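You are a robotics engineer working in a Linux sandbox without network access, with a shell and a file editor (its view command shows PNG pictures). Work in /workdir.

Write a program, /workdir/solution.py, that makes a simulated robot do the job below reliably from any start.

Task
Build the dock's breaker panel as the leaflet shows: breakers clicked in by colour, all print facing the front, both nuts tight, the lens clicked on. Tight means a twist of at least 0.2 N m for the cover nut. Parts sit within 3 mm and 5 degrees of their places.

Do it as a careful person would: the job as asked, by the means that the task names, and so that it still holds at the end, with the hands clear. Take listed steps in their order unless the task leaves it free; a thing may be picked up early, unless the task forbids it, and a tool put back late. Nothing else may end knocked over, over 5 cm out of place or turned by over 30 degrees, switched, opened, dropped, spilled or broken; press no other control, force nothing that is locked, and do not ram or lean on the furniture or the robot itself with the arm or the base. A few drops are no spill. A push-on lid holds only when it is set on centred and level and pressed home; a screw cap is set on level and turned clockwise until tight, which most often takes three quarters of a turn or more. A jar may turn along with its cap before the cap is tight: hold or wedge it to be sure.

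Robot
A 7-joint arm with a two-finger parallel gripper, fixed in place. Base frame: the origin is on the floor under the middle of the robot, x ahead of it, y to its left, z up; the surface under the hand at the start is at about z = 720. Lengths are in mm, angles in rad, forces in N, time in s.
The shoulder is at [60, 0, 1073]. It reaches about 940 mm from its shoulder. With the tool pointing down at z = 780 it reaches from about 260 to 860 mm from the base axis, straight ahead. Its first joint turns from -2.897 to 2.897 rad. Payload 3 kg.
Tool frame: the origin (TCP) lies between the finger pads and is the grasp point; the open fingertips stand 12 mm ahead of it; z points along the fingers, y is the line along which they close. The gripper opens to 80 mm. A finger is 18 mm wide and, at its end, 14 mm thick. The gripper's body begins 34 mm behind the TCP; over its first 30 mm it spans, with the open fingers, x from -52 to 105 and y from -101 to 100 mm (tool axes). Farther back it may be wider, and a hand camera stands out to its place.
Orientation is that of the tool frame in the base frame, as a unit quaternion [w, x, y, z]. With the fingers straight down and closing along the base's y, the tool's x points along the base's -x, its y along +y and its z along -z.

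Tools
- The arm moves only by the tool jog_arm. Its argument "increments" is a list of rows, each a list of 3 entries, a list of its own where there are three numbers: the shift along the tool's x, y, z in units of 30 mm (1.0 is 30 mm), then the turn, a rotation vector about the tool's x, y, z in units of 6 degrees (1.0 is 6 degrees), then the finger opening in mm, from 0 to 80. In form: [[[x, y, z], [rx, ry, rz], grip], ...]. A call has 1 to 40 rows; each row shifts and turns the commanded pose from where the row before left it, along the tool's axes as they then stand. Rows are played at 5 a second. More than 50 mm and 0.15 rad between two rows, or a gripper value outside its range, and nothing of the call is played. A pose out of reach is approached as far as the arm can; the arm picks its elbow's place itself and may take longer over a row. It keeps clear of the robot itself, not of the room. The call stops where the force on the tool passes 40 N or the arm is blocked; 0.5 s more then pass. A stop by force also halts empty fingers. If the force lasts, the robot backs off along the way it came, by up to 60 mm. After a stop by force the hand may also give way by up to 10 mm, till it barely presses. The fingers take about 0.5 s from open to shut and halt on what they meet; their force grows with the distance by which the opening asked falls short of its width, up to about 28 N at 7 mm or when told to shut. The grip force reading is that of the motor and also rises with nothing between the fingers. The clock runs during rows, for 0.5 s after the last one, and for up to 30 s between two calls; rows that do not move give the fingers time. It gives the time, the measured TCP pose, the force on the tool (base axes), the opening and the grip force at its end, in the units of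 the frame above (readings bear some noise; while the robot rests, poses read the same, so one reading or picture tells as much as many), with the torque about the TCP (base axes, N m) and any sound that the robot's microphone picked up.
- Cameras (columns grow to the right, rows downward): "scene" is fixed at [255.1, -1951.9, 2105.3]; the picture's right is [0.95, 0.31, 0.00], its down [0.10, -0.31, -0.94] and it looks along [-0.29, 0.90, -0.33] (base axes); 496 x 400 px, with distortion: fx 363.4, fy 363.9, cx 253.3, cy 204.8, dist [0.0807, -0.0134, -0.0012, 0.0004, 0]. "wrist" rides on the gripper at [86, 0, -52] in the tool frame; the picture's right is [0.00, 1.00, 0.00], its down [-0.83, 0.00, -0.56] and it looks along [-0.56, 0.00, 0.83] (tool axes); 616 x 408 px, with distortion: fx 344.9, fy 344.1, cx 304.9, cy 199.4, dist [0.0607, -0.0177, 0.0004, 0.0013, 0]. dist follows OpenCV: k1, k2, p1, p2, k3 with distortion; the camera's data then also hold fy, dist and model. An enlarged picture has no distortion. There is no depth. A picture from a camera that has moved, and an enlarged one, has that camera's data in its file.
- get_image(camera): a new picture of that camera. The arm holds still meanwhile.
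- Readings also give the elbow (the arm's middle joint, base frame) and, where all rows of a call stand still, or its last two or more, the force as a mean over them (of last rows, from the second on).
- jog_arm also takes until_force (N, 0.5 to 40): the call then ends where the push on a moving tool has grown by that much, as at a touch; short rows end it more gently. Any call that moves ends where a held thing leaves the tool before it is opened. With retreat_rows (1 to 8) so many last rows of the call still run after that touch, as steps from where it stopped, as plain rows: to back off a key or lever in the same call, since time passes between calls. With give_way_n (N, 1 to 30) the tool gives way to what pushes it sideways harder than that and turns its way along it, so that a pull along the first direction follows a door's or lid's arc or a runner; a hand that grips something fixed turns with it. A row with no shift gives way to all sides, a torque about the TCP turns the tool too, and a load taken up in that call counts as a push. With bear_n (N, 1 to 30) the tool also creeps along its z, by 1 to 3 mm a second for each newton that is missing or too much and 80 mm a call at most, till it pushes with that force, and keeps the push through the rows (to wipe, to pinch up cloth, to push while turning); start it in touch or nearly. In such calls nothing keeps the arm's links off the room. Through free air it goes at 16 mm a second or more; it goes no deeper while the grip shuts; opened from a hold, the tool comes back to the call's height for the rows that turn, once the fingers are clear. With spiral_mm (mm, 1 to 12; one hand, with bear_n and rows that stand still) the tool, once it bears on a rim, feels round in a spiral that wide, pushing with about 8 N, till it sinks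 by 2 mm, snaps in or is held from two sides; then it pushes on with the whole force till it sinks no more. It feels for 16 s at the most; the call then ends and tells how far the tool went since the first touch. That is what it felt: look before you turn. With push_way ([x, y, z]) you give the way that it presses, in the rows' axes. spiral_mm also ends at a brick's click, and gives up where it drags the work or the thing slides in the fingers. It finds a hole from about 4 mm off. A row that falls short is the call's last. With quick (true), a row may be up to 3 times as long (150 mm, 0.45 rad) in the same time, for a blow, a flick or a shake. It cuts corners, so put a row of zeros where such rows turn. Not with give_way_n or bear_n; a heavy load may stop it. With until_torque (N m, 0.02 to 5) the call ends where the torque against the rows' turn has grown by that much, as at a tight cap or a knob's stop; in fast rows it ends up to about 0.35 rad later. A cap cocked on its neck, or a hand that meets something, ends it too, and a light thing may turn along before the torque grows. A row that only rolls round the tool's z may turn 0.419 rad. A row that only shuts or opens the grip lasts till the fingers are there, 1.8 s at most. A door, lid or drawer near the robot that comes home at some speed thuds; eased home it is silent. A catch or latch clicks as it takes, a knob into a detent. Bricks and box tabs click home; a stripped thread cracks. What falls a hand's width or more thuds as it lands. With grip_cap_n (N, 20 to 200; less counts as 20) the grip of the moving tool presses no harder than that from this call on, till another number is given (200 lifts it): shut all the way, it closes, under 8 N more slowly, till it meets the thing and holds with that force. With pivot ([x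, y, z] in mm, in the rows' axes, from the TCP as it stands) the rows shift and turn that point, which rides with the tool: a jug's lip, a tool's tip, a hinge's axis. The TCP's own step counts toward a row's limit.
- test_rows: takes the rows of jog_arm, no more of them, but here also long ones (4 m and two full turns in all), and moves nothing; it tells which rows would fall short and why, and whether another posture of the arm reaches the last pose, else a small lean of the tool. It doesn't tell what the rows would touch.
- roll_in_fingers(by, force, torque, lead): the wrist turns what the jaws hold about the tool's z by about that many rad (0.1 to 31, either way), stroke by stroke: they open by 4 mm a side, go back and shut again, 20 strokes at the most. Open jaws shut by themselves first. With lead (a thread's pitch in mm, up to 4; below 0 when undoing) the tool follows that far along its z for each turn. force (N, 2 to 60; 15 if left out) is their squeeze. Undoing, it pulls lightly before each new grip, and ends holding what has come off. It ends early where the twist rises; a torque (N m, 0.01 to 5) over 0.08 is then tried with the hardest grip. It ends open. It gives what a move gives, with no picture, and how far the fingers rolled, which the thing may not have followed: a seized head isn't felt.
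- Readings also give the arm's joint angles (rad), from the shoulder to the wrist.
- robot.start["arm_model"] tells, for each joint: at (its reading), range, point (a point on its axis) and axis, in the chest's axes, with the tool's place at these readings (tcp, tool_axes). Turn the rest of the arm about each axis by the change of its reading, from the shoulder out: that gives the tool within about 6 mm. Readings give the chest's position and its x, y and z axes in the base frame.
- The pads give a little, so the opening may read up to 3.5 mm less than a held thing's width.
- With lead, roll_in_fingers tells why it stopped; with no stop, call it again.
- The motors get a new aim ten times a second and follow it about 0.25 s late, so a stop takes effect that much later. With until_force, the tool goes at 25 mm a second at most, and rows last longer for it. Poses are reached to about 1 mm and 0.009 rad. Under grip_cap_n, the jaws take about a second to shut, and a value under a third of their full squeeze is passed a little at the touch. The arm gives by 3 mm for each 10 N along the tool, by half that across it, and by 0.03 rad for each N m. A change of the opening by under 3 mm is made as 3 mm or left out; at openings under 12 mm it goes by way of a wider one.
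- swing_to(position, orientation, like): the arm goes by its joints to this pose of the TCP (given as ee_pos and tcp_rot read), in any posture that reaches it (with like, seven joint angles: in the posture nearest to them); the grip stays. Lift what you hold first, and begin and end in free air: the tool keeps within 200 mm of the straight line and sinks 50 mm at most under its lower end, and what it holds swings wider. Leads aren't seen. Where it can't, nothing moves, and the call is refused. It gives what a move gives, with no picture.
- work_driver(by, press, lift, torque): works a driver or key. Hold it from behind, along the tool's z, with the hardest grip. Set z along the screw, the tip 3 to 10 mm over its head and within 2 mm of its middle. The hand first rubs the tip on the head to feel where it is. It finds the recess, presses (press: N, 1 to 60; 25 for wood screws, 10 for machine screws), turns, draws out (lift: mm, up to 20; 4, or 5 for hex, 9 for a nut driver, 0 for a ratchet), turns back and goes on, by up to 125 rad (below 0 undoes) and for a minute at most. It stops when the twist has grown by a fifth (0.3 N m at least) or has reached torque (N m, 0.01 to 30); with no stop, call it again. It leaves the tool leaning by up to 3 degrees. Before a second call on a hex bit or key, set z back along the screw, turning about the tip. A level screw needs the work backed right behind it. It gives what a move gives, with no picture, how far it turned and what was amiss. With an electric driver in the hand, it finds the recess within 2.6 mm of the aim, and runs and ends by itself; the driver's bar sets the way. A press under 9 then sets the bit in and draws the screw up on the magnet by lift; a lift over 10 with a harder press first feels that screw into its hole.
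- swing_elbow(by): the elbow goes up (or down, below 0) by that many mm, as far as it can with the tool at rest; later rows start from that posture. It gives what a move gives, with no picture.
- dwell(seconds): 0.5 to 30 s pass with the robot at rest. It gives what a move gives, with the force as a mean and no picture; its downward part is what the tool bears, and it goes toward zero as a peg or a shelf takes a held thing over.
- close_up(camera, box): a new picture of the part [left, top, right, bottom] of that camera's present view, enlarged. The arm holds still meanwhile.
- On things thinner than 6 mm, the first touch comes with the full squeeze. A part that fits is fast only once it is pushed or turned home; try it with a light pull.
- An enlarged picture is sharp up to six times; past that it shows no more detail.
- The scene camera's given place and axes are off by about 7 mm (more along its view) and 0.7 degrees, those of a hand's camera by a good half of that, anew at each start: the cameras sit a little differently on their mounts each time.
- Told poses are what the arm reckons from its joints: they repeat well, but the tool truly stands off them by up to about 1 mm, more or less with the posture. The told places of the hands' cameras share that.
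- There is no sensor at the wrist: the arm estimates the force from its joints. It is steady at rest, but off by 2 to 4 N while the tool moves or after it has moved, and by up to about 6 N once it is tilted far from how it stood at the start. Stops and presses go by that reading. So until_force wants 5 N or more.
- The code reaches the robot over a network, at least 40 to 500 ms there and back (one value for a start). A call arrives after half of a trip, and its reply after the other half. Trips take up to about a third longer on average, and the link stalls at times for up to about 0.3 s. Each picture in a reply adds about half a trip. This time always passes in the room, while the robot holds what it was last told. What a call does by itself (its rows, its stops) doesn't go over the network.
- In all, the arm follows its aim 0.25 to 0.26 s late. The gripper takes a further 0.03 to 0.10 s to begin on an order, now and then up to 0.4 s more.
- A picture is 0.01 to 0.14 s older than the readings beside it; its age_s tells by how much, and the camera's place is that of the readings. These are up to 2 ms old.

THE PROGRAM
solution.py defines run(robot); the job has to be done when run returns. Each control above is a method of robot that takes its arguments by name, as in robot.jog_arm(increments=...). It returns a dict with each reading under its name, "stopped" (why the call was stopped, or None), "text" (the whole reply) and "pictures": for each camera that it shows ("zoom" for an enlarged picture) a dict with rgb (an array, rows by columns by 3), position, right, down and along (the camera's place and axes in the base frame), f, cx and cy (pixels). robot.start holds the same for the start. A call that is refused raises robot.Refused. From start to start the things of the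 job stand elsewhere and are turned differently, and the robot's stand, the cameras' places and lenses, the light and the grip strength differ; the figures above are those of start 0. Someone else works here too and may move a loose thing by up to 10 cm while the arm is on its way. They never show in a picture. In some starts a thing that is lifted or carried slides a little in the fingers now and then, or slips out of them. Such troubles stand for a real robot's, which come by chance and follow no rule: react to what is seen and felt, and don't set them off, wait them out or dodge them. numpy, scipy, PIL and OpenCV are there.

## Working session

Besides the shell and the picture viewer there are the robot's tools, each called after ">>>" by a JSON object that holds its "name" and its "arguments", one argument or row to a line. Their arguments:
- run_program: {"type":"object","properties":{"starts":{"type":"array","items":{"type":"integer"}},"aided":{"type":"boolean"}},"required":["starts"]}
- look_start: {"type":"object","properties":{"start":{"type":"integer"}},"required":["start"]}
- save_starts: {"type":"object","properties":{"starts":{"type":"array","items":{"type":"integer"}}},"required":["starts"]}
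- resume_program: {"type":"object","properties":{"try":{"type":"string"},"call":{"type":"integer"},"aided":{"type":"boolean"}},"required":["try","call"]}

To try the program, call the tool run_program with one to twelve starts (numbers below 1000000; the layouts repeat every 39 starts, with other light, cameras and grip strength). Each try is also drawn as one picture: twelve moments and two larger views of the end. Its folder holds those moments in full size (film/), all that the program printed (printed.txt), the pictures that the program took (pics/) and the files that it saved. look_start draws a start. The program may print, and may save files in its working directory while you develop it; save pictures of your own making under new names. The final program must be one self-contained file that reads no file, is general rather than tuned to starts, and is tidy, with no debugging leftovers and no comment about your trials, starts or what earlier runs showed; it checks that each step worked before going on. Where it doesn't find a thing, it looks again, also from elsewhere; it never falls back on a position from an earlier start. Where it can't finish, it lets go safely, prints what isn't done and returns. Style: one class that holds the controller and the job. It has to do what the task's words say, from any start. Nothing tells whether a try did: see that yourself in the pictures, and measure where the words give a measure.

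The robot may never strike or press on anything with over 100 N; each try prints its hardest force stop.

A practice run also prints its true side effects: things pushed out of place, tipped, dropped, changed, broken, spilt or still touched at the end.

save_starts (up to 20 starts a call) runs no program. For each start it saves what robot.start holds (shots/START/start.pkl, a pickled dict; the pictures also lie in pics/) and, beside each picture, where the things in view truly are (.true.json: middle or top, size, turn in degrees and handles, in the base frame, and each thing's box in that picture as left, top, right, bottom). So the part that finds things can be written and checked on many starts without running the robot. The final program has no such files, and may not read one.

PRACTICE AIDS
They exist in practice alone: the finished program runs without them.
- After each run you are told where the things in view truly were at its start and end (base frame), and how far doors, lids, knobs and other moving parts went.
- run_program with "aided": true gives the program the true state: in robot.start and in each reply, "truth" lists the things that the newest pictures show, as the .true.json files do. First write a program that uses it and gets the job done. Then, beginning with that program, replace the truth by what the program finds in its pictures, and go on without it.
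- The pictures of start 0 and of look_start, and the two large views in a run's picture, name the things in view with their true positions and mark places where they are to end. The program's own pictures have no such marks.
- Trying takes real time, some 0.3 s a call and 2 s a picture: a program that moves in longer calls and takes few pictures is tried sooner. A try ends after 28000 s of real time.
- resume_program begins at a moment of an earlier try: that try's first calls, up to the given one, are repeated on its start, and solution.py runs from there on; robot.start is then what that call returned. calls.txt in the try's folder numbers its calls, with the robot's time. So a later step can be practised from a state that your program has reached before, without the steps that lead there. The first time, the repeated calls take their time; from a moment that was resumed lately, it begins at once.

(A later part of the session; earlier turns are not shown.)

```bash
cd /workdir/dev; cat src/f_job.py
```

```text
# ---------------------------------------------------------------- the job

HOVER = 80.0
TIGHT = 0.2
SURVEY = [(-290, 0), (-150, -90), (-150, 90), (70, -40), (280, -20)]


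def expect(condition, mishap):
    if not condition:
        raise InterruptedError(mishap)


class PanelBuilder:
    """Drives the robot and builds the panel.

    A mishap that can be mended raises InterruptedError, and the part's step is
    begun anew from what is then known. A step that can't be done raises RuntimeError.
    """

    def __init__(self, robot):
        self.robot, self.arm, self.parts = robot, make_arm(robot.start), make_parts()
        self.to_do = [name for name in self.parts if name != 'case']
        self.board = None
        self.places = {}  # the poses of the case and of the loose parts
        self.doubts = {}  # the things that have to be looked for, each with its likeliest pose
        self.load = None  # what the fingers hold
        self.mount, self.cast = np.eye(4), np.array([0.05, -0.06, 0])
        self.asked, self.snapped, self.random = 80.0, False, np.random.default_rng(0)
        self.read(robot.start)

    # ---- moving

    def read(self, reply):
        """Takes in the readings, notices a slip, and tells why the call was stopped."""
        self.reply, self.opening = reply, reply['opening']
        self.tool = pose(reply['ee_pos'], Rotation.from_quat(np.roll(reply['tcp_rot'], -1)).as_matrix())
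        self.snapped |= 'snap' in str(reply.get('heard'))
        if self.load and self.opening < self.load.width - 5:
            self.doubts[self.load.name], self.load = self.tool @ self.load.held, None
            self.asked = max(self.opening, 12.0)
            raise InterruptedError('it slipped out of the fingers')
        return reply.get('stopped')

    def move(self, target, stride=25, **options):
        rows = rows_between(self.tool, target, self.asked, stride)
        return self.read(self.robot.jog_arm(increments=rows, **options))

    def feel(self, target, force=8, stride=5):
        """Moves slowly to a pose and tells whether it got there; a touch ends the move."""
        for _ in range(4):
            before = self.tool
            self.move(target, stride, until_force=force)
            if gap_between(self.tool, target)[0] < 2:
                return True
            if gap_between(self.tool, before)[0] < 2:
                break
        return False

    def rise(self):
        if self.tool[2, 3] < BOARD_Z + HOVER + 20:
            above = self.tool
            self.move(shift(z=18) @ above, 6)
            self.move(shift(z=HOVER) @ above)

    def stand(self, rows, **options):
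        still = [[0, 0, 0], [0, 0, 0], self.asked]
        return self.read(self.robot.jog_arm(increments=[still] * rows, **options))

    def press(self, force, rows, **options):
        """Pushes straight down."""
        return self.stand(rows, bear_n=force, push_way=list(-self.tool[2, :3]), **options)

    def grip(self, opening):
        self.asked = float(opening)
        self.stand(1)

    def swing(self, target, joints):
        orientation = np.roll(Rotation.from_matrix(target[:3, :3]).as_quat(), 1)
        self.read(self.robot.swing_to(position=list(target[:3, 3]), orientation=list(orientation),
                                      like=list(joints)))
        expect(gap_between(self.tool, target)[0] < 20, 'the arm was held up')

    def travel(self, target):
        """Goes to a pose in free air: up as far as the map demands, across by the joints, and down."""
        points = hand_points(max(self.opening, self.asked))
        if self.load:
            points = np.r_[points, carry(self.load.held, self.parts[self.load.name].shape.edges)]
        chart = self.board is not None and make_map(self.board, self.things())
        for level in range(810, 1050, 15):
            ends = np.array([shift(z=max(0, level - end[2, 3])) @ end for end in (self.tool, target)])
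            first, last = postures(self.arm, ends)[0]
            way = np.linspace(first, last, 31)
            if not chart or headroom(chart, links(self.arm, way)[0], points, WIDE).min() > 20:
                break
        if level > self.tool[2, 3] + 1:
            self.move(ends[0])
        try:
            self.swing(ends[1], last)
        except self.robot.Refused:
            for joints in way[6::6]:
                self.swing(links(self.arm, joints[None])[0][0], joints)
        if level > target[2, 3] + 1:
            self.move(target)

    # ---- looking

    def things(self, *apart_from):
        """The shapes and poses of all that is known to stand on the table."""
        return [(self.parts[name].shape, frame) for name, frame in self.places.items()
                if name not in apart_from]

    def look(self, distance):
        rows, columns = self.robot.start['pictures']['wrist']['rgb'].shape[:2]
        picture = self.robot.close_up(camera='wrist', box=[0, 0, columns, rows])['pictures']['zoom']
        view = make_view(picture, distance, self.cast)
        hand = inverse(view.told @ self.mount) @ self.tool
        for body in finger_solids(self.opening):
            mask_out(view, carry(hand, np.r_[body.low, body.high]), 1.0 if self.load else 3.0)
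        return view

    def look_at(self, point, distance, elevation, heading):
        """A view of a point from as near to that way as the arm can hold the camera."""
        bearing = np.degrees(np.arctan2(point[1], point[0]))
        ways = sorted(((around, up) for around in range(-120, 240, 15) for up in range(50, 105, 5)),
                      key=lambda way: abs(wrap(way[0] - heading)) / 30 + abs(way[1] - elevation) / 4)
        tools = np.array([shift(*point) @ turn('z', bearing + around) @ turn('y', up - 55.8) @ FINGERS_DOWN
                          @ pose(axes=CAMERA[:3, :3]) @ shift(z=-distance) @ inverse(CAMERA)
                          for around, up in ways])
        usable = postures(self.arm, tools)[1] > 0.2
        if self.board is not None:
            usable &= headroom(make_map(self.board, self.things()), tools, hand_points(80), WIDE) > 30
        if self.asked < 80:
            self.grip(80)
        if usable.any():
            self.travel(tools[usable.argmax()])
        return self.look(distance)

    def survey(self, elevation=90, heading=150):
        return [self.look_at((self.board @ shift(*at))[:3, 3], 370, elevation, heading) for at in SURVEY]

    def find_case(self):
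        """Looks round for the case, then calibrates the camera on it. Gives views of the board."""
        part = self.parts['case']
        for bearing in (15, 50, -20, 85, -55, 15):
            middle = turn('z', bearing) @ shift(640, 0, BOARD_Z)
            view = self.look_at(middle[:3, 3], 520, 75, 0)
            score, case = locate([view], self.mount, part, grid(middle, -350, 350, -500, 500, 5))
            if score < FAINT:
                continue
            self.board = self.places['case'] = case
            self.cast = colour_cast([view], self.mount, part.shape, case)
            views = [self.look_at(case[:3, 3], *way)
                     for way in ((240, 56, 0), (260, 85, 90), (230, 70, 180), (240, 56, -90))]
            views += self.survey()
            finds = [locate([view], self.mount, part, grid(case, -40, 40, -85, -25, 4)) for view in views]
            good = [k for k, (score, _) in enumerate(finds) if score > FOUND]
            if len(good) > 3:
                self.board, self.mount = calibrate([views[k] for k in good], part.shape,
                                                   [finds[k][1] for k in good])
                self.places['case'] = self.board
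                return views[4:]
        raise RuntimeError('the case is not to be seen')

    def find_parts(self, views):
        """Notes where the parts seem to be, the easiest first; each then needs a closer look."""
        for name in sorted(self.to_do, key=lambda name: (name != 'cover', 'bar' in name)):
            self.spot(name, views, FAINT)
            self.doubts[name] = self.places.get(name)

    def ground(self, name, near=None, radius=0, anyhow=False):
        """Points of the bare table and board, or of things on them too, where a thing may lie."""
        points = grid(self.board, -500, 500, -260, LEAFLET_Y - 6, 3)
        if near is not None:
            away = points - middle_of(self.parts[name].shape, near)
            points = points[np.hypot(away[:, 0], away[:, 1]) < radius]
        points[:, 2] = height_at(make_map(self.board, self.things(name)), points)
        if not anyhow:
            points = points[points[:, 2] == height_at(make_map(self.board, []), points)]
            if name == 'cover':
                points[:, 2] = BOARD_Z + BATTEN
        return points

    def spot(self, name, views, least, hint=None, radius=0, anyhow=False):
        """Looks for a thing in some views, and notes where it is if it shows."""
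        part, others = self.parts[name], self.things(name)
        score, frame = locate(views, self.mount, part, self.ground(name, hint, radius, anyhow), others,
                              make_map(self.board, others), hint, anyhow)
        if score > least:
            self.places[name] = frame if hint is None else nearest_twin(part, frame, hint)
            self.doubts.pop(name, None)
        return score > least

    def review(self, views):
        """Puts those things in doubt that should show in the views where they were, but don't."""
        for name, frame in self.places.items():
            form, others = self.parts[name].shape, self.things(name)
            open_views = [view for view in views
                          if in_sight(view, self.mount, form, frame, form.spots, others).mean() > 0.25]
            if open_views:
                near, _ = fit(open_views, self.mount, form, frame, (2, 2, 1, 0.2, 0.2, 2),
                              (2, 1.2, 0.8), others)
                if agreement(open_views, self.mount, form, near, others) < GONE:
                    self.doubts.setdefault(name, frame)

    def inspect(self, name, hint, least):
        """Looks for a thing round a pose from close by: as it would rest, then as it may have tumbled."""
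        form = self.parts[name].shape
        point = np.r_[middle_of(form, hint)[:2], BOARD_Z + 10]
        distance = 190 + 0.6 * np.ptp(form.corners[:, 0])
        views = [self.look_at(point, distance, *way) for way in ((85, 150), (62, 60))]
        found = self.spot(name, views, SURE, hint, 170)
        if not found:
            views += [self.look_at(point, distance + 40, *way) for way in ((62, -30), (70, 240))]
            found = self.spot(name, views, least, hint, 150, anyhow=True)
        self.review(views)
        return found

    def search(self, name):
        """Looks for a thing round its likeliest pose, then wherever views of the whole table suggest."""
        part = self.parts[name]
        if self.doubts[name] is not None and self.inspect(name, self.doubts[name], 0.9 * SURE):
            return
        if name != 'case':
            self.places.pop(name, None)
        for way, share in (((90, 150), 0.9), ((70, 30), 0.85), ((70, -90), 0.8)):
            views, decoys = self.survey(*way), []
            self.review(views)
            for anyhow in (False, False, True, True):
                score, frame = locate(views, self.mount, part, self.ground(name, anyhow=anyhow),
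                                      self.things(name) + decoys, make_map(self.board, self.things(name)),
                                      anyhow=anyhow)
                if score > FAINT:
                    if self.inspect(name, frame, share * SURE):
                        return
                    decoys.append((part.shape, frame))
        del self.doubts[name]

    def clear_doubts(self, name):
        """Looks for all things in doubt. The part in turn has to be found."""
        if name not in self.places:
            self.doubts.setdefault(name, None)
        for _ in range(2 * len(self.parts)):
            if self.doubts:
                self.search(next(iter(self.doubts)))
        if name not in self.places:
            raise RuntimeError(f'the {name} is not to be seen')

    def track_case(self, view):
        """Refines the case's pose and tells whether the view bears it out."""
        form, others = self.parts['case'].shape, self.things('case')
        if self.load:
            others.append((self.parts[self.load.name].shape, self.tool @ self.load.held))
        case, _ = fit([view], self.mount, form, self.places['case'], (3, 3, 0.4, 0.05, 0.05, 1),
                      (3, 2, 1.2, 0.8, 0.5), others)
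        seen = agreement([view], self.mount, form, case, others) > FOUND
        if seen:
            self.places['case'] = case
        else:
            self.doubts['case'] = self.places['case']
        return seen

    def track_load(self, view):
        """Refines the held part's pose in the hand and tells whether the view bears it out."""
        score, held = locate_held(view, self.mount, self.parts[self.load.name], self.tool, self.load.held,
                                  self.things())
        if score > FOUND:
            self.load = self.load._replace(held=held)
        return score > FOUND

    # ---- picking and placing

    def next_move(self, name, mishaps):
        """The best move with a part; after mishaps, other grasps get their turn."""
        part, frame, scene = self.parts[name], self.places[name], (self.arm, self.board, self.things(name))
        whims = 0.5 * mishaps * self.random.random(len(part.grasps.costs))
        move = (plan(*scene, self.places['case'], part, frame, whims)
                or plan(*scene, self.places['case'], part, frame, whims, tight=True)
                or plan_fishing(*scene, part, frame, self.random)
                or plan_drag(*scene, part, frame, self.random))
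        if not move:
            self.doubts[name] = frame
            raise InterruptedError('the fingers cannot get at it')
        return move

    def reach_for(self, name, move):
        """Brings the fingers to just over a part, after a last look. Gives their pose at the part."""
        expected, self.asked = self.places[name], float(move.opening)
        self.travel(shift(z=HOVER) @ expected @ move.pick)
        self.stand(1)
        view, self.doubts[name] = self.look(160), expected
        self.spot(name, [view], FOUND, expected, 70 if name == 'cover' else 30)
        self.review([view])
        target = self.places[name] @ move.pick
        far, turned = gap_between(target, expected @ move.pick)
        room = headroom(make_map(self.board, self.things(name)), target, hand_points(move.opening), SNUG)
        expect(not self.doubts and far < 10 and turned < 16 and room > 0.5, 'things have been moved')
        self.doubts[name] = self.places[name]
        self.move(shift(z=40) @ target)
        expect(self.feel(shift(z=10) @ target), 'the fingers met something')
        return target

    def pick(self, name, move):
        expect(self.feel(self.reach_for(name, move)), 'the fingers met something')
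        self.grip(0)
        if not -4 < self.opening - move.width < (80 if move.kind == 'fish' else 2.5):
            self.grip(move.opening)
            raise InterruptedError('the fingers missed it')
        del self.doubts[name]
        self.load = Load(name, inverse(move.hold), move.width, self.places.pop(name))
        self.rise()

    def drag(self, name, move):
        way = move.goal[:3, 3] - self.places[name][:3, 3]
        self.move(shift(z=-3) @ self.reach_for(name, move), 2, until_force=6)
        self.move(shift(*way) @ self.tool, 2, bear_n=8, push_way=list(-self.tool[2, :3]))
        self.places[name] = self.doubts[name] = move.goal

    def release(self):
        """Opens as far as there is room, and rises."""
        load, self.load = self.load, None
        wide = max(load.width, self.opening) + 11
        roomy = headroom(make_map(self.board, self.things()), self.tool, hand_points(wide), SNUG) > 0
        self.places[load.name] = self.tool @ load.held
        self.grip(min(wide if roomy else self.opening + 3.5, 80))
        self.rise()

    def set_down(self, goal, sure=True):
        """Sets the held part down; it is looked for again unless it is sure to rest as planned."""
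        self.travel(shift(z=45) @ goal @ inverse(self.load.held))
        sure &= self.track_load(self.look(110))
        target, name = goal @ inverse(self.load.held), self.load.name
        if self.feel(shift(z=12) @ target):
            self.move(shift(z=-2) @ target, 2, until_force=6)
        self.release()
        self.places[name] = goal
        if not sure:
            self.doubts[name] = goal

    def height_over(self, seat):
        return (inverse(self.places['case'] @ seat) @ self.tool @ self.load.held)[2, 3]

    def aim(self, seat):
        """The tool's pose with the held part in its seat, by a new picture."""
        view = self.look(120)
        expect(self.track_load(view), 'it has shifted in the fingers')
        expect(self.track_case(view), 'the case is not where it was')
        return self.places['case'] @ seat @ inverse(self.load.held)

    def insert(self, seat):
        """Puts the held part into a seat of the case."""
        self.travel(shift(z=60) @ self.places['case'] @ seat @ inverse(self.load.held))
        for berth in (1.5, 2.5, 3.5, 4.5):
            if self.approach(seat, berth) and self.enter(seat):
                return
            self.feel(shift(z=25) @ self.tool)
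        raise InterruptedError('it does not find its way in')

    def approach(self, seat, berth):
        """Brings the held part to just over its seat, giving its neighbour on the left a berth."""
        entry, target = self.parts[self.load.name].entry, self.aim(seat)
        aside = shift(*berth * self.places['case'][:3, 0]) @ target
        self.move(shift(z=max(self.height_over(seat) - 10, entry + 9)) @ aside, 5)
        return self.feel(shift(z=entry + 9) @ aside) and self.feel(shift(z=entry + 6) @ target)

    def enter(self, seat):
        """Feels for the way in and presses home. Tells whether the part clicked or shows deep enough."""
        part, target = self.parts[self.load.name], self.aim(seat)
        for height in (4, 2):
            self.move(shift(z=part.entry + height) @ target, 1)
        self.move(shift(z=part.stop - 6) @ target, 2, until_force=6)
        if part.fixing == 'click' and not self.snapped:
            self.press(15, 8)
        caught = not self.snapped and self.height_over(seat) > part.stop + 2.3
        if caught:
            self.press(10, 5, spiral_mm=2.5)
        if part.fixing != 'click':
            self.aim(seat)
            return self.height_over(seat) < part.stop + 2.3
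        if caught and not self.snapped:
            upright = self.aim(seat)
            self.move(shift(z=self.height_over(seat)) @ upright, 1)
        if self.snapped or self.height_over(seat) < part.stop + 3:
            self.click_home()
        return self.snapped

    def click_home(self):
        """Pushes ever harder till the click is heard, and eases off."""
        for force in (22, 30):
            if not self.snapped:
                self.press(force, 10)
        if not self.snapped:
            self.move(shift(z=-2) @ self.tool, 0.4, until_force=6)
        self.press(4, 3)

    def check(self, name):
        """Sees by a new picture where a part is that has just been let go."""
        part, view = self.parts[name], self.look(150)
        self.track_case(view)
        score, self.places[name] = settle([view], self.mount, part, self.places[name], self.things(name),
                                          make_map(self.board, self.things(name)))
        if score < FAINT:
            self.doubts[name] = self.places[name]

    def sits(self, name, height=0.0):
        """Whether a part is known to be in its seat, or no farther over it than that."""
        part, seat = self.parts[name], self.places['case'] @ self.parts[name].seat
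        off = inverse(seat) @ nearest_twin(part, self.places[name], seat)
        lift = (carry(off, part.shape.corners) - part.shape.corners)[:, 2].max()
        return (name not in self.doubts and np.hypot(*off[:2, 3]) < 3 and lift < height + 2.5
                and gap_between(off, np.eye(4))[1] < 20)

    def tighten(self, name):
        """Runs a nut down its stud till the twist has stopped the fingers twice running."""
        seat = self.places['case'] @ self.parts[name].seat
        tools = seat @ alike(self.parts[name]) @ shift(z=18) @ FINGERS_DOWN
        joints, room = postures(self.arm, tools)
        target = tools[np.argmin(np.abs(joints[:, 6] + 1.5) + 9 * (room < 0.08))]
        self.grip(40)
        self.travel(shift(z=50) @ target)
        self.move(shift(z=20) @ target)
        self.feel(shift(z=6) @ target)
        stops = 0
        for _ in range(9):
            self.feel(target @ turn('z', yaw_of(target) - yaw_of(self.tool)))
            stopped = self.read(self.robot.roll_in_fingers(by=12.5, force=40, torque=1.75 * TIGHT, lead=1))
            stops = stops + 1 if stopped else 0
            if stops == 2:
                break
        self.rise()
        expect(stops == 2, 'it does not get tight')
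        self.places[name] = seat

    def advance(self, name, mishaps):
        """Makes one move with a part; tells whether the part is done with by it."""
        part, self.snapped = self.parts[name], False
        self.rise()
        if self.load:
            self.set_down(self.load.origin, sure=False)
        self.clear_doubts(name)
        if part.fixing == 'click' or not self.sits(name, part.stop):
            move = self.next_move(name, mishaps)
            if move.kind == 'drag':
                self.drag(name, move)
                return False
            self.pick(name, move)
            if move.kind != 'seat':
                self.set_down(move.goal, sure=move.kind == 'rest')
                return False
            self.insert(inverse(self.places['case']) @ move.goal)
            self.release()
            self.check(name)
        if part.fixing == 'thread' and self.sits(name, part.stop):
            self.tighten(name)
            self.check(name)
        if not (self.snapped or self.sits(name)):
            self.doubts[name] = self.places[name]
            raise InterruptedError('it is not in its seat')
        return True

    def install(self, name):
        mishaps = 0
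        for _ in range(30):
            try:
                if self.advance(name, mishaps):
                    self.parts['case'] = with_part(self.parts['case'], self.parts[name])
                    del self.places[name]
                    self.doubts.pop(name, None)
                    return
            except InterruptedError as mishap:
                mishaps += 1
                print(f'Beginning anew with the {name}: {mishap}.')
        raise RuntimeError(f'the {name} does not go in')

    def build(self):
        try:
            self.find_parts(self.find_case())
            while self.to_do:
                self.install(self.to_do[0])
                self.to_do.pop(0)
            print('The panel is built.')
        except (RuntimeError, InterruptedError, self.robot.Refused) as trouble:
            print(f'Stopped: {trouble}. Not done: {", ".join(self.to_do)}.')
        self.leave()

    def leave(self):
        """Puts back what the hand still holds, and takes the hand clear."""
        with suppress(InterruptedError, self.robot.Refused):
            self.rise()
            if self.load:
                self.set_down(self.load.origin)
            self.move(shift(z=40) @ self.tool)


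def run(robot):
    PanelBuilder(robot).build()
```

```bash
cd /workdir/dev; cat src/a_geometry.py src/b_parts.py
```

```text
"""Builds the dock's breaker panel.

Every part is a known shape. The hand camera is calibrated on the case, the
shapes are fitted to its pictures, and each part is carried to its place by
the grasp that a height map of the table and the arm's reach allow.
Lengths are in mm and angles in degrees; a pose is a 4 x 4 matrix.
"""
import itertools
from collections import defaultdict, namedtuple
from contextlib import suppress

import cv2
import numpy as np
from scipy.spatial.transform import Rotation


# ------------------------------------------------------------------ poses

def turn(axis, degrees):
    """A pose that only turns, about the axis 'x', 'y' or 'z'."""
    return pose(axes=Rotation.from_euler(axis, degrees, degrees=True).as_matrix())


def shift(x=0.0, y=0.0, z=0.0):
    """A pose that only shifts."""
    return pose((x, y, z))


def pose(position=(0, 0, 0), axes=np.eye(3)):
    """A pose, or a stack of them, from positions and turning matrices."""
    result = np.tile(np.eye(4), (*np.broadcast_shapes(np.shape(position)[:-1], axes.shape[:-2]), 1, 1))
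    result[..., :3, :3], result[..., :3, 3] = axes, position
    return result


def nudge(step):
    """The pose of a small step: a shift and a rotation vector in rad."""
    return pose(step[..., :3], Rotation.from_rotvec(step[..., 3:]).as_matrix())


def inverse(frame):
    return np.linalg.inv(frame)


def carry(frames, points):
    """Points given in a frame, or in each of a stack of frames, in its parent."""
    return points @ np.swapaxes(frames[..., :3, :3], -1, -2) + frames[..., None, :3, 3]


def in_batches(function, frames, size):
    """A function's values for a large stack of poses, worked out a few at a time to spare memory."""
    return np.concatenate([function(some) for some in np.array_split(frames, len(frames) // size + 1)])


def unit(vectors):
    return vectors / (np.linalg.norm(vectors, axis=-1, keepdims=True) + 1e-12)


def wrap(degrees, middle=0.0):
    return (degrees - middle + 180) % 360 - 180 + middle


def yaw_of(frame):
    return np.degrees(np.arctan2(frame[1, 0], frame[0, 0]))


def tilt_of(frames):
    """The angle between a pose's z and the vertical, up or down."""
    return np.degrees(np.arccos(np.minimum(np.abs(frames[..., 2, 2]), 1)))


def distances(frames, other):
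    """How far poses are from another one, seen from above."""
    return np.linalg.norm(frames[..., :2, 3] - other[:2, 3], axis=-1)


def gap_between(first, second):
    """The distance and the angle between two poses."""
    cosine = (np.trace(first[:3, :3].T @ second[:3, :3]) - 1) / 2
    return (np.linalg.norm(first[:3, 3] - second[:3, 3]),
            np.degrees(np.arccos(np.clip(cosine, -1, 1))))


UP = np.array([0.0, 0.0, 1.0])
FINGERS_DOWN = turn('y', 180)
CAMERA = shift(86, 0, -52) @ turn('y', -34.2) @ turn('z', 90)


# ----------------------------------------------------------------- shapes

Solid = namedtuple('Solid', 'low high paint planes')
Shape = namedtuple('Shape', 'solids edges tangents flanks spots normals paints corners')


def solid(outline, bottom, top, paint, top_outline=None):
    """A convex body between two level outlines."""
    top_outline = outline if top_outline is None else top_outline
    low = np.c_[outline, np.full(len(outline), bottom)]
    high = np.c_[top_outline, np.full(len(outline), top)]
    sides = unit(np.cross(np.roll(low, -1, 0) - low, high - low))
    planes = np.r_[np.c_[sides, (sides * low).sum(1)], [[0, 0, 1, top], [0, 0, -1, -bottom]]]
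    return Solid(low, high, paint, planes)


def oblong(width, depth, at=(0, 0)):
    return np.array([[-1, -1], [1, -1], [1, 1], [-1, 1]]) / 2 * (width, depth) + at


def block(width, depth, bottom, top, paint, at=(0, 0)):
    return solid(oblong(width, depth, at), bottom, top, paint)


def drum(radius, bottom, top, paint, at=(0, 0), top_radius=None, sides=12):
    angles = (np.arange(sides) + 0.5) * 2 * np.pi / sides
    circle = np.c_[np.cos(angles), np.sin(angles)]
    return solid(circle * radius + at, bottom, top, paint, circle * (top_radius or radius) + at)


def walls(width, depth, thickness, bottom, top, paint, at=(0, 0)):
    """Four walls round a hollow of the given size."""
    return [part for side in (-0.5, 0.5) for part in (
        block(thickness, depth, bottom, top, paint, (at[0] + side * (width + thickness), at[1])),
        block(width + 2 * thickness, thickness, bottom, top, paint,
              (at[0], at[1] + side * (depth + thickness))))]


def paint_inside(solids, points):
    """The paint of the solid that holds each point; '' in the air."""
    found = np.full(len(points), '', dtype='U8')
    for body in solids:
        found[(points @ body.planes[:, :3].T < body.planes[:, 3]).all(1)] = body.paint
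    return found


def edge_points(body, solids, spacing):
    """Points on those edges of a solid that show, with tangents and flanks.

    The flanks are the normals of the two faces at an edge of a round side,
    which shows only as an outline; they are zero at a sharp edge.
    """
    count, normals = len(body.low), body.planes[:, :3]
    for k in range(count):
        after, before = (k + 1) % count, (k - 1) % count
        lines = [(body.high[k], body.high[after], normals[-2], False)]
        if body.high[k, 2] - body.low[k, 2] > 1.5:
            lines += [(body.low[k], body.low[after], normals[-1], False),
                      (body.low[k], body.high[k], normals[before], count > 4)]
        for start, end, other, rounded in lines:
            steps = max(1, round(np.linalg.norm(end - start) / spacing))
            points = start + np.outer((np.arange(steps) + 0.5) / steps, end - start)
            first, second = (paint_inside(solids, points + 0.02 * side * (normals[k] - other))
                             for side in (1, -1))
            outer = paint_inside(solids, points + 0.02 * (normals[k] + other))
            flush = (outer == '') & ((first == body.paint) ^ (second == body.paint))
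            buried = (outer != '') & (first != '') & (second != '')
            for point in points[~buried & (rounded | ~flush)]:
                yield point, unit(end - start), np.array([normals[k], other]) * rounded


def surface_points(body, solids, spacing):
    """Points on the open faces of a solid, with their normals and paint."""
    count = len(body.low)
    faces = [(body.low[k], body.low[(k + 1) % count], body.high[k], body.high[(k + 1) % count])
             for k in range(count)]
    faces += [ring[[0, count // 4, 3 * count // 4, count // 2]] for ring in (body.high, body.low)]
    for (a, b, c, d), normal in zip(faces, body.planes[:, :3]):
        steps = [round(np.linalg.norm(end - a) / spacing + 0.2) for end in (b, c)]
        s, t = (grid.reshape(-1, 1) for grid in np.meshgrid(
            *[(np.arange(n) + 0.5) / max(n, 1) for n in steps]))
        points = (a + s * (b - a)) * (1 - t) + (c + s * (d - c)) * t
        for point in points[paint_inside(solids, points + 0.02 * normal) == '']:
            yield point, normal, body.paint


def shape(solids, spacing=2.0):
    edges = [item for body in solids for item in edge_points(body, solids, spacing)]
    spots = [item for body in solids for item in surface_points(body, solids, 1.6 * spacing)]
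    corners = np.concatenate([np.r_[body.low, body.high] for body in solids])
    return Shape(solids, *map(np.array, zip(*edges)), *map(np.array, zip(*spots)), corners)


def joined(form, other, offset):
    """A shape with another one added to it at an offset."""
    solids = [Solid(body.low + offset, body.high + offset, body.paint,
                    body.planes + np.outer(body.planes[:, :3] @ offset, (0, 0, 0, 1)))
              for body in other.solids]
    moved = other._replace(edges=other.edges + offset, spots=other.spots + offset,
                           corners=other.corners + offset)
    return Shape(form.solids + solids, *map(np.concatenate, zip(form[1:], moved[1:])))


def middle_of(form, frame):
    return carry(frame, (form.corners.min(0) + form.corners.max(0))[None] / 2)[0]


def resting(form, rest):
    """The pose of a shape that lies so on the level z = 0, with its middle over the origin."""
    return shift(*-middle_of(form, rest)[:2], -carry(rest, form.corners)[:, 2].min()) @ rest


def hidden(solids, points, eye):
    """Which points the solids hide from the eye."""
    rays, result = unit(eye - points), np.zeros(len(points), bool)
    for body in solids:
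        if body.high[0, 2] - body.low[0, 2] > 0.5:
            slope = rays @ body.planes[:, :3].T + 1e-9
            reach = (body.planes[:, 3] - 0.02 - points @ body.planes[:, :3].T) / slope
            enters = np.where(slope < 0, reach, 0).max(1)
            result |= enters < np.where(slope > 0, reach, np.inf).min(1)
    return result


# ------------------------------------------------------ the panel's parts
# The case's frame lies on the board under its middle: x to the right, y to
# the back. A part's frame lies under the middle of its foot, likewise.

TABLE_Z, BOARD_Z, LEAFLET_Y, BATTEN = 720.0, 729.0, 188.0, 10.0
PITCH, FLOOR, POCKET, RIM = 25.4, 4.4, 12.0, 36.0
SLOTS = {'dark': -2.5 * PITCH, 'white': -PITCH, 'red': 0.0,
         'yellow': PITCH, 'blue': 2 * PITCH, 'green': 3 * PITCH}
STUDS = [(-103, -56), (103, 56)]
LAMP = (-95, 52)


def labels(y, depth, level):
    return [block(23.4 + PITCH * (paint == 'dark'), depth, level, level + 0.1, paint, (x, y))
            for paint, x in SLOTS.items()]


def board_solids():
    """The board with its label and the cover's battens, in the frame that the case has at first."""
    return [block(800, 284, -9, 0, 'wood', (10, 30)), block(130, 14, 0, 0.1, 'white', (10, -101)),
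            *(block(8, 120, 0, BATTEN, 'wood', (x, 60)) for x in (210, 350))]


def case_solids():
    solids = [block(250, 160, 0, FLOOR, 'grey'), *walls(244, 154, 3, FLOOR, RIM, 'grey'),
              *labels(-35, 12, FLOOR)]
    for paint, x in SLOTS.items():
        solids += walls(21.6 + PITCH * (paint == 'dark'), 49.2, 1.9, FLOOR, 11.6, 'dark', (x, 0))
        solids.append(block(12, 24, FLOOR, FLOOR + 0.1, 'copper', (x, 0)))
    for length, y, paint in ((101.2, 55, 'white'), (71.2, -55, 'green')):
        solids += walls(length, 13.2, 3, FLOOR, 16, paint, (0, y))
        solids.append(block(length, 13.2, FLOOR, POCKET, paint, (0, y)))
    return solids + [drum(3, FLOOR, 52, 'grey', at) for at in STUDS]


def cover_solids():
    return [*(block(250, 61.6, 0, 3, 'grey', (0, y)) for y in (-49.2, 49.2)),
            *(block(35.2, 36.8, 0, 3, 'grey', (x, 0)) for x in (-107.4, 107.4)),
            *(drum(3.6, 3, 3.1, 'dark', at) for at in STUDS), *labels(27, 10, 3),
            block(100, 24, 3, 3.1, 'yellow', (0, 56)), block(49, 11.6, 3, 26, 'dark', (0, -46)),
            drum(7.6, 3, 12, 'white', LAMP)]


def breaker_solids(paint):
    """A chamfered foot, a body and a nose, whose rounded edges show as a slight taper."""
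    extra = PITCH * (paint == 'dark')
    if paint == 'white':
        top = block(9, 8, 41, 42.2, 'green', (0, 4))
    else:
        top = block(13.6 + extra, 9.5, 41, 48.8, 'grey' if extra else 'dark', (0, 4))
    return [solid(oblong(17.4 + extra, 45), 0, 1.6, 'dark', oblong(20.2 + extra, 47.8)),
            block(20.4 + extra, 48, 1.6, 7.7, 'dark'), block(23.7 + extra, 53.6, 7.7, 15.6, 'dark'),
            solid(oblong(23.6 + extra, 53.6), 15.6, 30.1, paint, oblong(23 + extra, 53.2)),
            solid(oblong(22.2 + extra, 33.3), 30.1, 41, paint, oblong(21.6 + extra, 33)),
            top, *(drum(3.1, 30.1, 30.2, 'brass', (x, 22)) for x in {-extra / 2, extra / 2})]


def bar_solids(length, screws, paint):
    places = np.linspace(8 - length / 2, length / 2 - 8, screws)
    return [block(length, 12, 0, 16, paint), *(drum(3.3, 16, 17.4, 'steel', (x, 0)) for x in places),
            *(block(3.4, 12.2, 6.3, 9.7, 'dark', (x, 0)) for x in places)]


def nut_solids():
    return [drum(6, 0, 5, 'brass'), drum(13, 5, 16, 'brass'), drum(3.3, 16, 16.1, 'dark')]


def lens_solids():
    return [drum(12, 0, 13, 'orange', sides=24), drum(12, 13, 17, 'orange', top_radius=8, sides=24)]


def finger_solids(opening):
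    """The two fingers in the tool's frame, each a pad and a slanted shank."""
    solids = []
    for side in (-1, 1):
        pad = block(18, 14.5, -6, 12, 'dark', (0, side * (opening / 2 + 7.25)))
        root = block(21, 15, -34, -22, 'white', (0, side * (opening / 2 + 19)))
        solids += [pad, root, solid(root.low[:, :2], -22, -6, 'white', pad.low[:, :2])]
    return solids


def hand_solids():
    """The gripper's body, its camera and the wrist, in the tool's frame."""
    return [solid(oblong(62, 204), -50, -34, 'white', oblong(40, 202)), block(62, 204, -100, -50, 'white'),
            block(24, 80, -85, -45, 'white', (-41, 0)), block(76, 32, -85, -66, 'white', (68, 0)),
            solid(oblong(32, 32, (90, 0)), -66, -49, 'white', oblong(4, 32, (94, 0))),
            drum(48, -220, -100, 'white')]


BOARD = shape(board_solids(), 4)

# Grasps give the tool's pose in a part's frame as it picks the part and as it then holds it,
# which differ where the shutting pads swivel the part; the opening before and after; and
# whether the part can be put in its seat so.
Grasps = namedtuple('Grasps', 'picks holds openings widths costs seating')


def pinches(axes, width, centres, cost=0.0, seating=False, swivel=0):
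    """Grasps that close along the y of some axes, with the fingertips a little past a centre."""
    angles = range(-35, 36, 5) if seating or swivel else range(0, 360, 5)
    ways = np.array([axes @ FINGERS_DOWN @ turn('y', angle) @ turn('z', flip)
                     for angle in angles for flip in (0, 180)])
    opening = min(width + 11 + 0.6 * abs(swivel), 80)
    return [(shift(*centre) @ swivelled @ way, shift(*centre) @ way, opening, width,
             cost + 0.15 * back + 0.2 * rank, seating)
            for swivelled in [turn('z', swivel)] for rank, centre in enumerate(centres)
            for back in ((3, 5, 7) if seating else (3, 6, 9, 12)) for way in ways @ shift(z=-back)]


ALONG_X, ALONG_Y, ALONG_Z = turn('z', 90), np.eye(4), turn('x', 90)


def breaker_grasps(width):
    return (pinches(ALONG_Y, 33.4, [(0, 0, 39.5)], seating=True)
            + pinches(ALONG_Y, 53.6, [(x, 0, z) for x in (0, -5, 5) for z in (19, 24)])
            + pinches(ALONG_X, width, [(0, 0, 22), (0, -14, 19), (0, 14, 19)], 1)
            + pinches(ALONG_Z, 41, [(0, -14, 20.5)], 2)
            + pinches(ALONG_Z, 30.1, [(0, -29, 15), (0, 29, 15)], 4))


def bar_grasps(length):
    along = [(x * length, 0, 8) for x in (0, -0.4, 0.4)]
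    grasps = (pinches(ALONG_Y, 12, [(0, 0, 17)], seating=True)
              + pinches(ALONG_Y, 12, along, 1) + pinches(ALONG_Z, 16, along, 1))
    for swivel in (-40, -20, 20, 40):
        grasps += pinches(ALONG_Y, 12, [(0, 0, 9)], abs(swivel) / 10, swivel=swivel)
    if length < 75:
        grasps += pinches(ALONG_X, length, [(0, 0, 15)], 2, seating=True)
        grasps += pinches(ALONG_X, length, [(0, 0, 8)], 1)
    return grasps


def round_grasps(width):
    low = np.array([(0, 0, 9), (-1.5, 0, 8), (1.5, 0, 8)])
    return [grasp for axes in (turn('z', yaw) for yaw in range(0, 180, 30))
            for grasp in pinches(axes, width, [(0, 0, 13)], seating=True)
            + pinches(axes, width, carry(axes, low), 1)]


# paint, patch: the paint and the place of a part's most telling patch
# period: the turn about its z that leaves it as it was
# rests: the ways it can rest, each with the number of quarter turns that stand it up
#     (3 for a slanted rest, in which it is never set down)
# entry, stop: the heights over its seat at which it meets its guide, and at which it has gone in
# fixing: what holds it then: 'click', 'thread' or None
Part = namedtuple('Part', 'shape paint patch period rests grasps seat entry stop fixing')
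UPRIGHT, ON_SIDE, ON_END, UPSIDE_DOWN = np.eye(4), turn('y', 90), turn('x', 90), turn('x', 180)


def make_part(solids, paint, patch, period, rests, grasps, seat, entry, stop, fixing=None):
    spacing = 4 if np.ptp(solids[0].low) > 150 else 2
    return Part(shape(solids, spacing), paint, patch, period, [(UPRIGHT, 0), *rests],
                Grasps(*map(np.array, zip(*grasps))) if grasps else None, shift(*seat), entry, stop, fixing)


def make_parts():
    """The case and its parts, in the leaflet's order."""
    parts = {'case': make_part(case_solids(), 'green', (0, -55, 12), 360, [], [], (0, 0, 0), 0, 0)}
    for paint, x in SLOTS.items():
        name = {'dark': 'main breaker', 'white': 'surge module'}.get(paint, paint + ' breaker')
        rests = [(ON_SIDE, 1), (ON_END, 1), (UPSIDE_DOWN, 2), (turn('x', 154), 3), (turn('x', -134), 3)]
        parts[name] = make_part(breaker_solids(paint), paint, (0, 0, 28), 360, rests,
                                breaker_grasps(23.7 + PITCH * (paint == 'dark')),
                                (x, 0, FLOOR), 7.2, 3, 'click')
    rests = [(ON_SIDE, 1), (ON_END, 2), (UPSIDE_DOWN, 2)]
    for name, length, screws, paint, y in (('ground bar', 70, 5, 'brass', -55),
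                                           ('neutral bar', 100, 7, 'steel', 55)):
        parts[name] = make_part(bar_solids(length, screws, paint), paint, (0, 0, 10), 180, rests,
                                bar_grasps(length), (0, y, POCKET), 4, 0)
    parts['cover'] = make_part(cover_solids(), 'yellow', (0, 56, 3), 360, [],
                               pinches(ALONG_Y, 11.6, [(0, -46, 15)], seating=True), (0, 0, RIM), 17, 0.5)
    rests = [(ON_END, 1), (UPSIDE_DOWN, 2)]
    for name, stud in zip(('front nut', 'back nut'), STUDS):
        parts[name] = make_part(nut_solids(), 'brass', (0, 0, 12), 30, rests, round_grasps(25),
                                (*stud, RIM + 3), 14, 6.5, 'thread')
    parts['lens'] = make_part(lens_solids(), 'orange', (0, 0, 10), 30, rests, round_grasps(23.5),
                              (*LAMP, RIM + 3), 10, 1.0, 'click')
    return parts


def with_part(case, part):
    """The case with a part in its seat; a coloured breaker becomes its telling patch."""
    case = case._replace(shape=joined(case.shape, part.shape, part.seat[:3, 3]))
    if part.paint in ('red', 'blue'):
        return case._replace(paint=part.paint, patch=part.seat[:3, 3] + part.patch)
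    return case


def alike(part):
    """The turns that leave a part as it was."""
    return np.array([turn('z', yaw) for yaw in range(0, 360, part.period)])


def nearest_twin(part, frame, other):
    """Of the poses in which a part looks the same, the one that is turned least from another.

    Front and back tell only on a part that stands.
    """
    twins = [*frame @ alike(part)] + [frame @ turn('z', 180)] * int(frame[2, 2] < 0.7)
    return min(twins, key=lambda twin: gap_between(twin, other)[1])


def seats_of(part, case):
    return case @ part.seat @ alike(part)[::3 if part.period < 90 else 1]


def turns_to_stand(part, frame):
    twins = frame @ np.r_[alike(part), [turn('z', 180)]]
    return min(2, max(part.rests, key=lambda item: (twins[:, 2, :3] @ item[0][2, :3]).max())[1])
```

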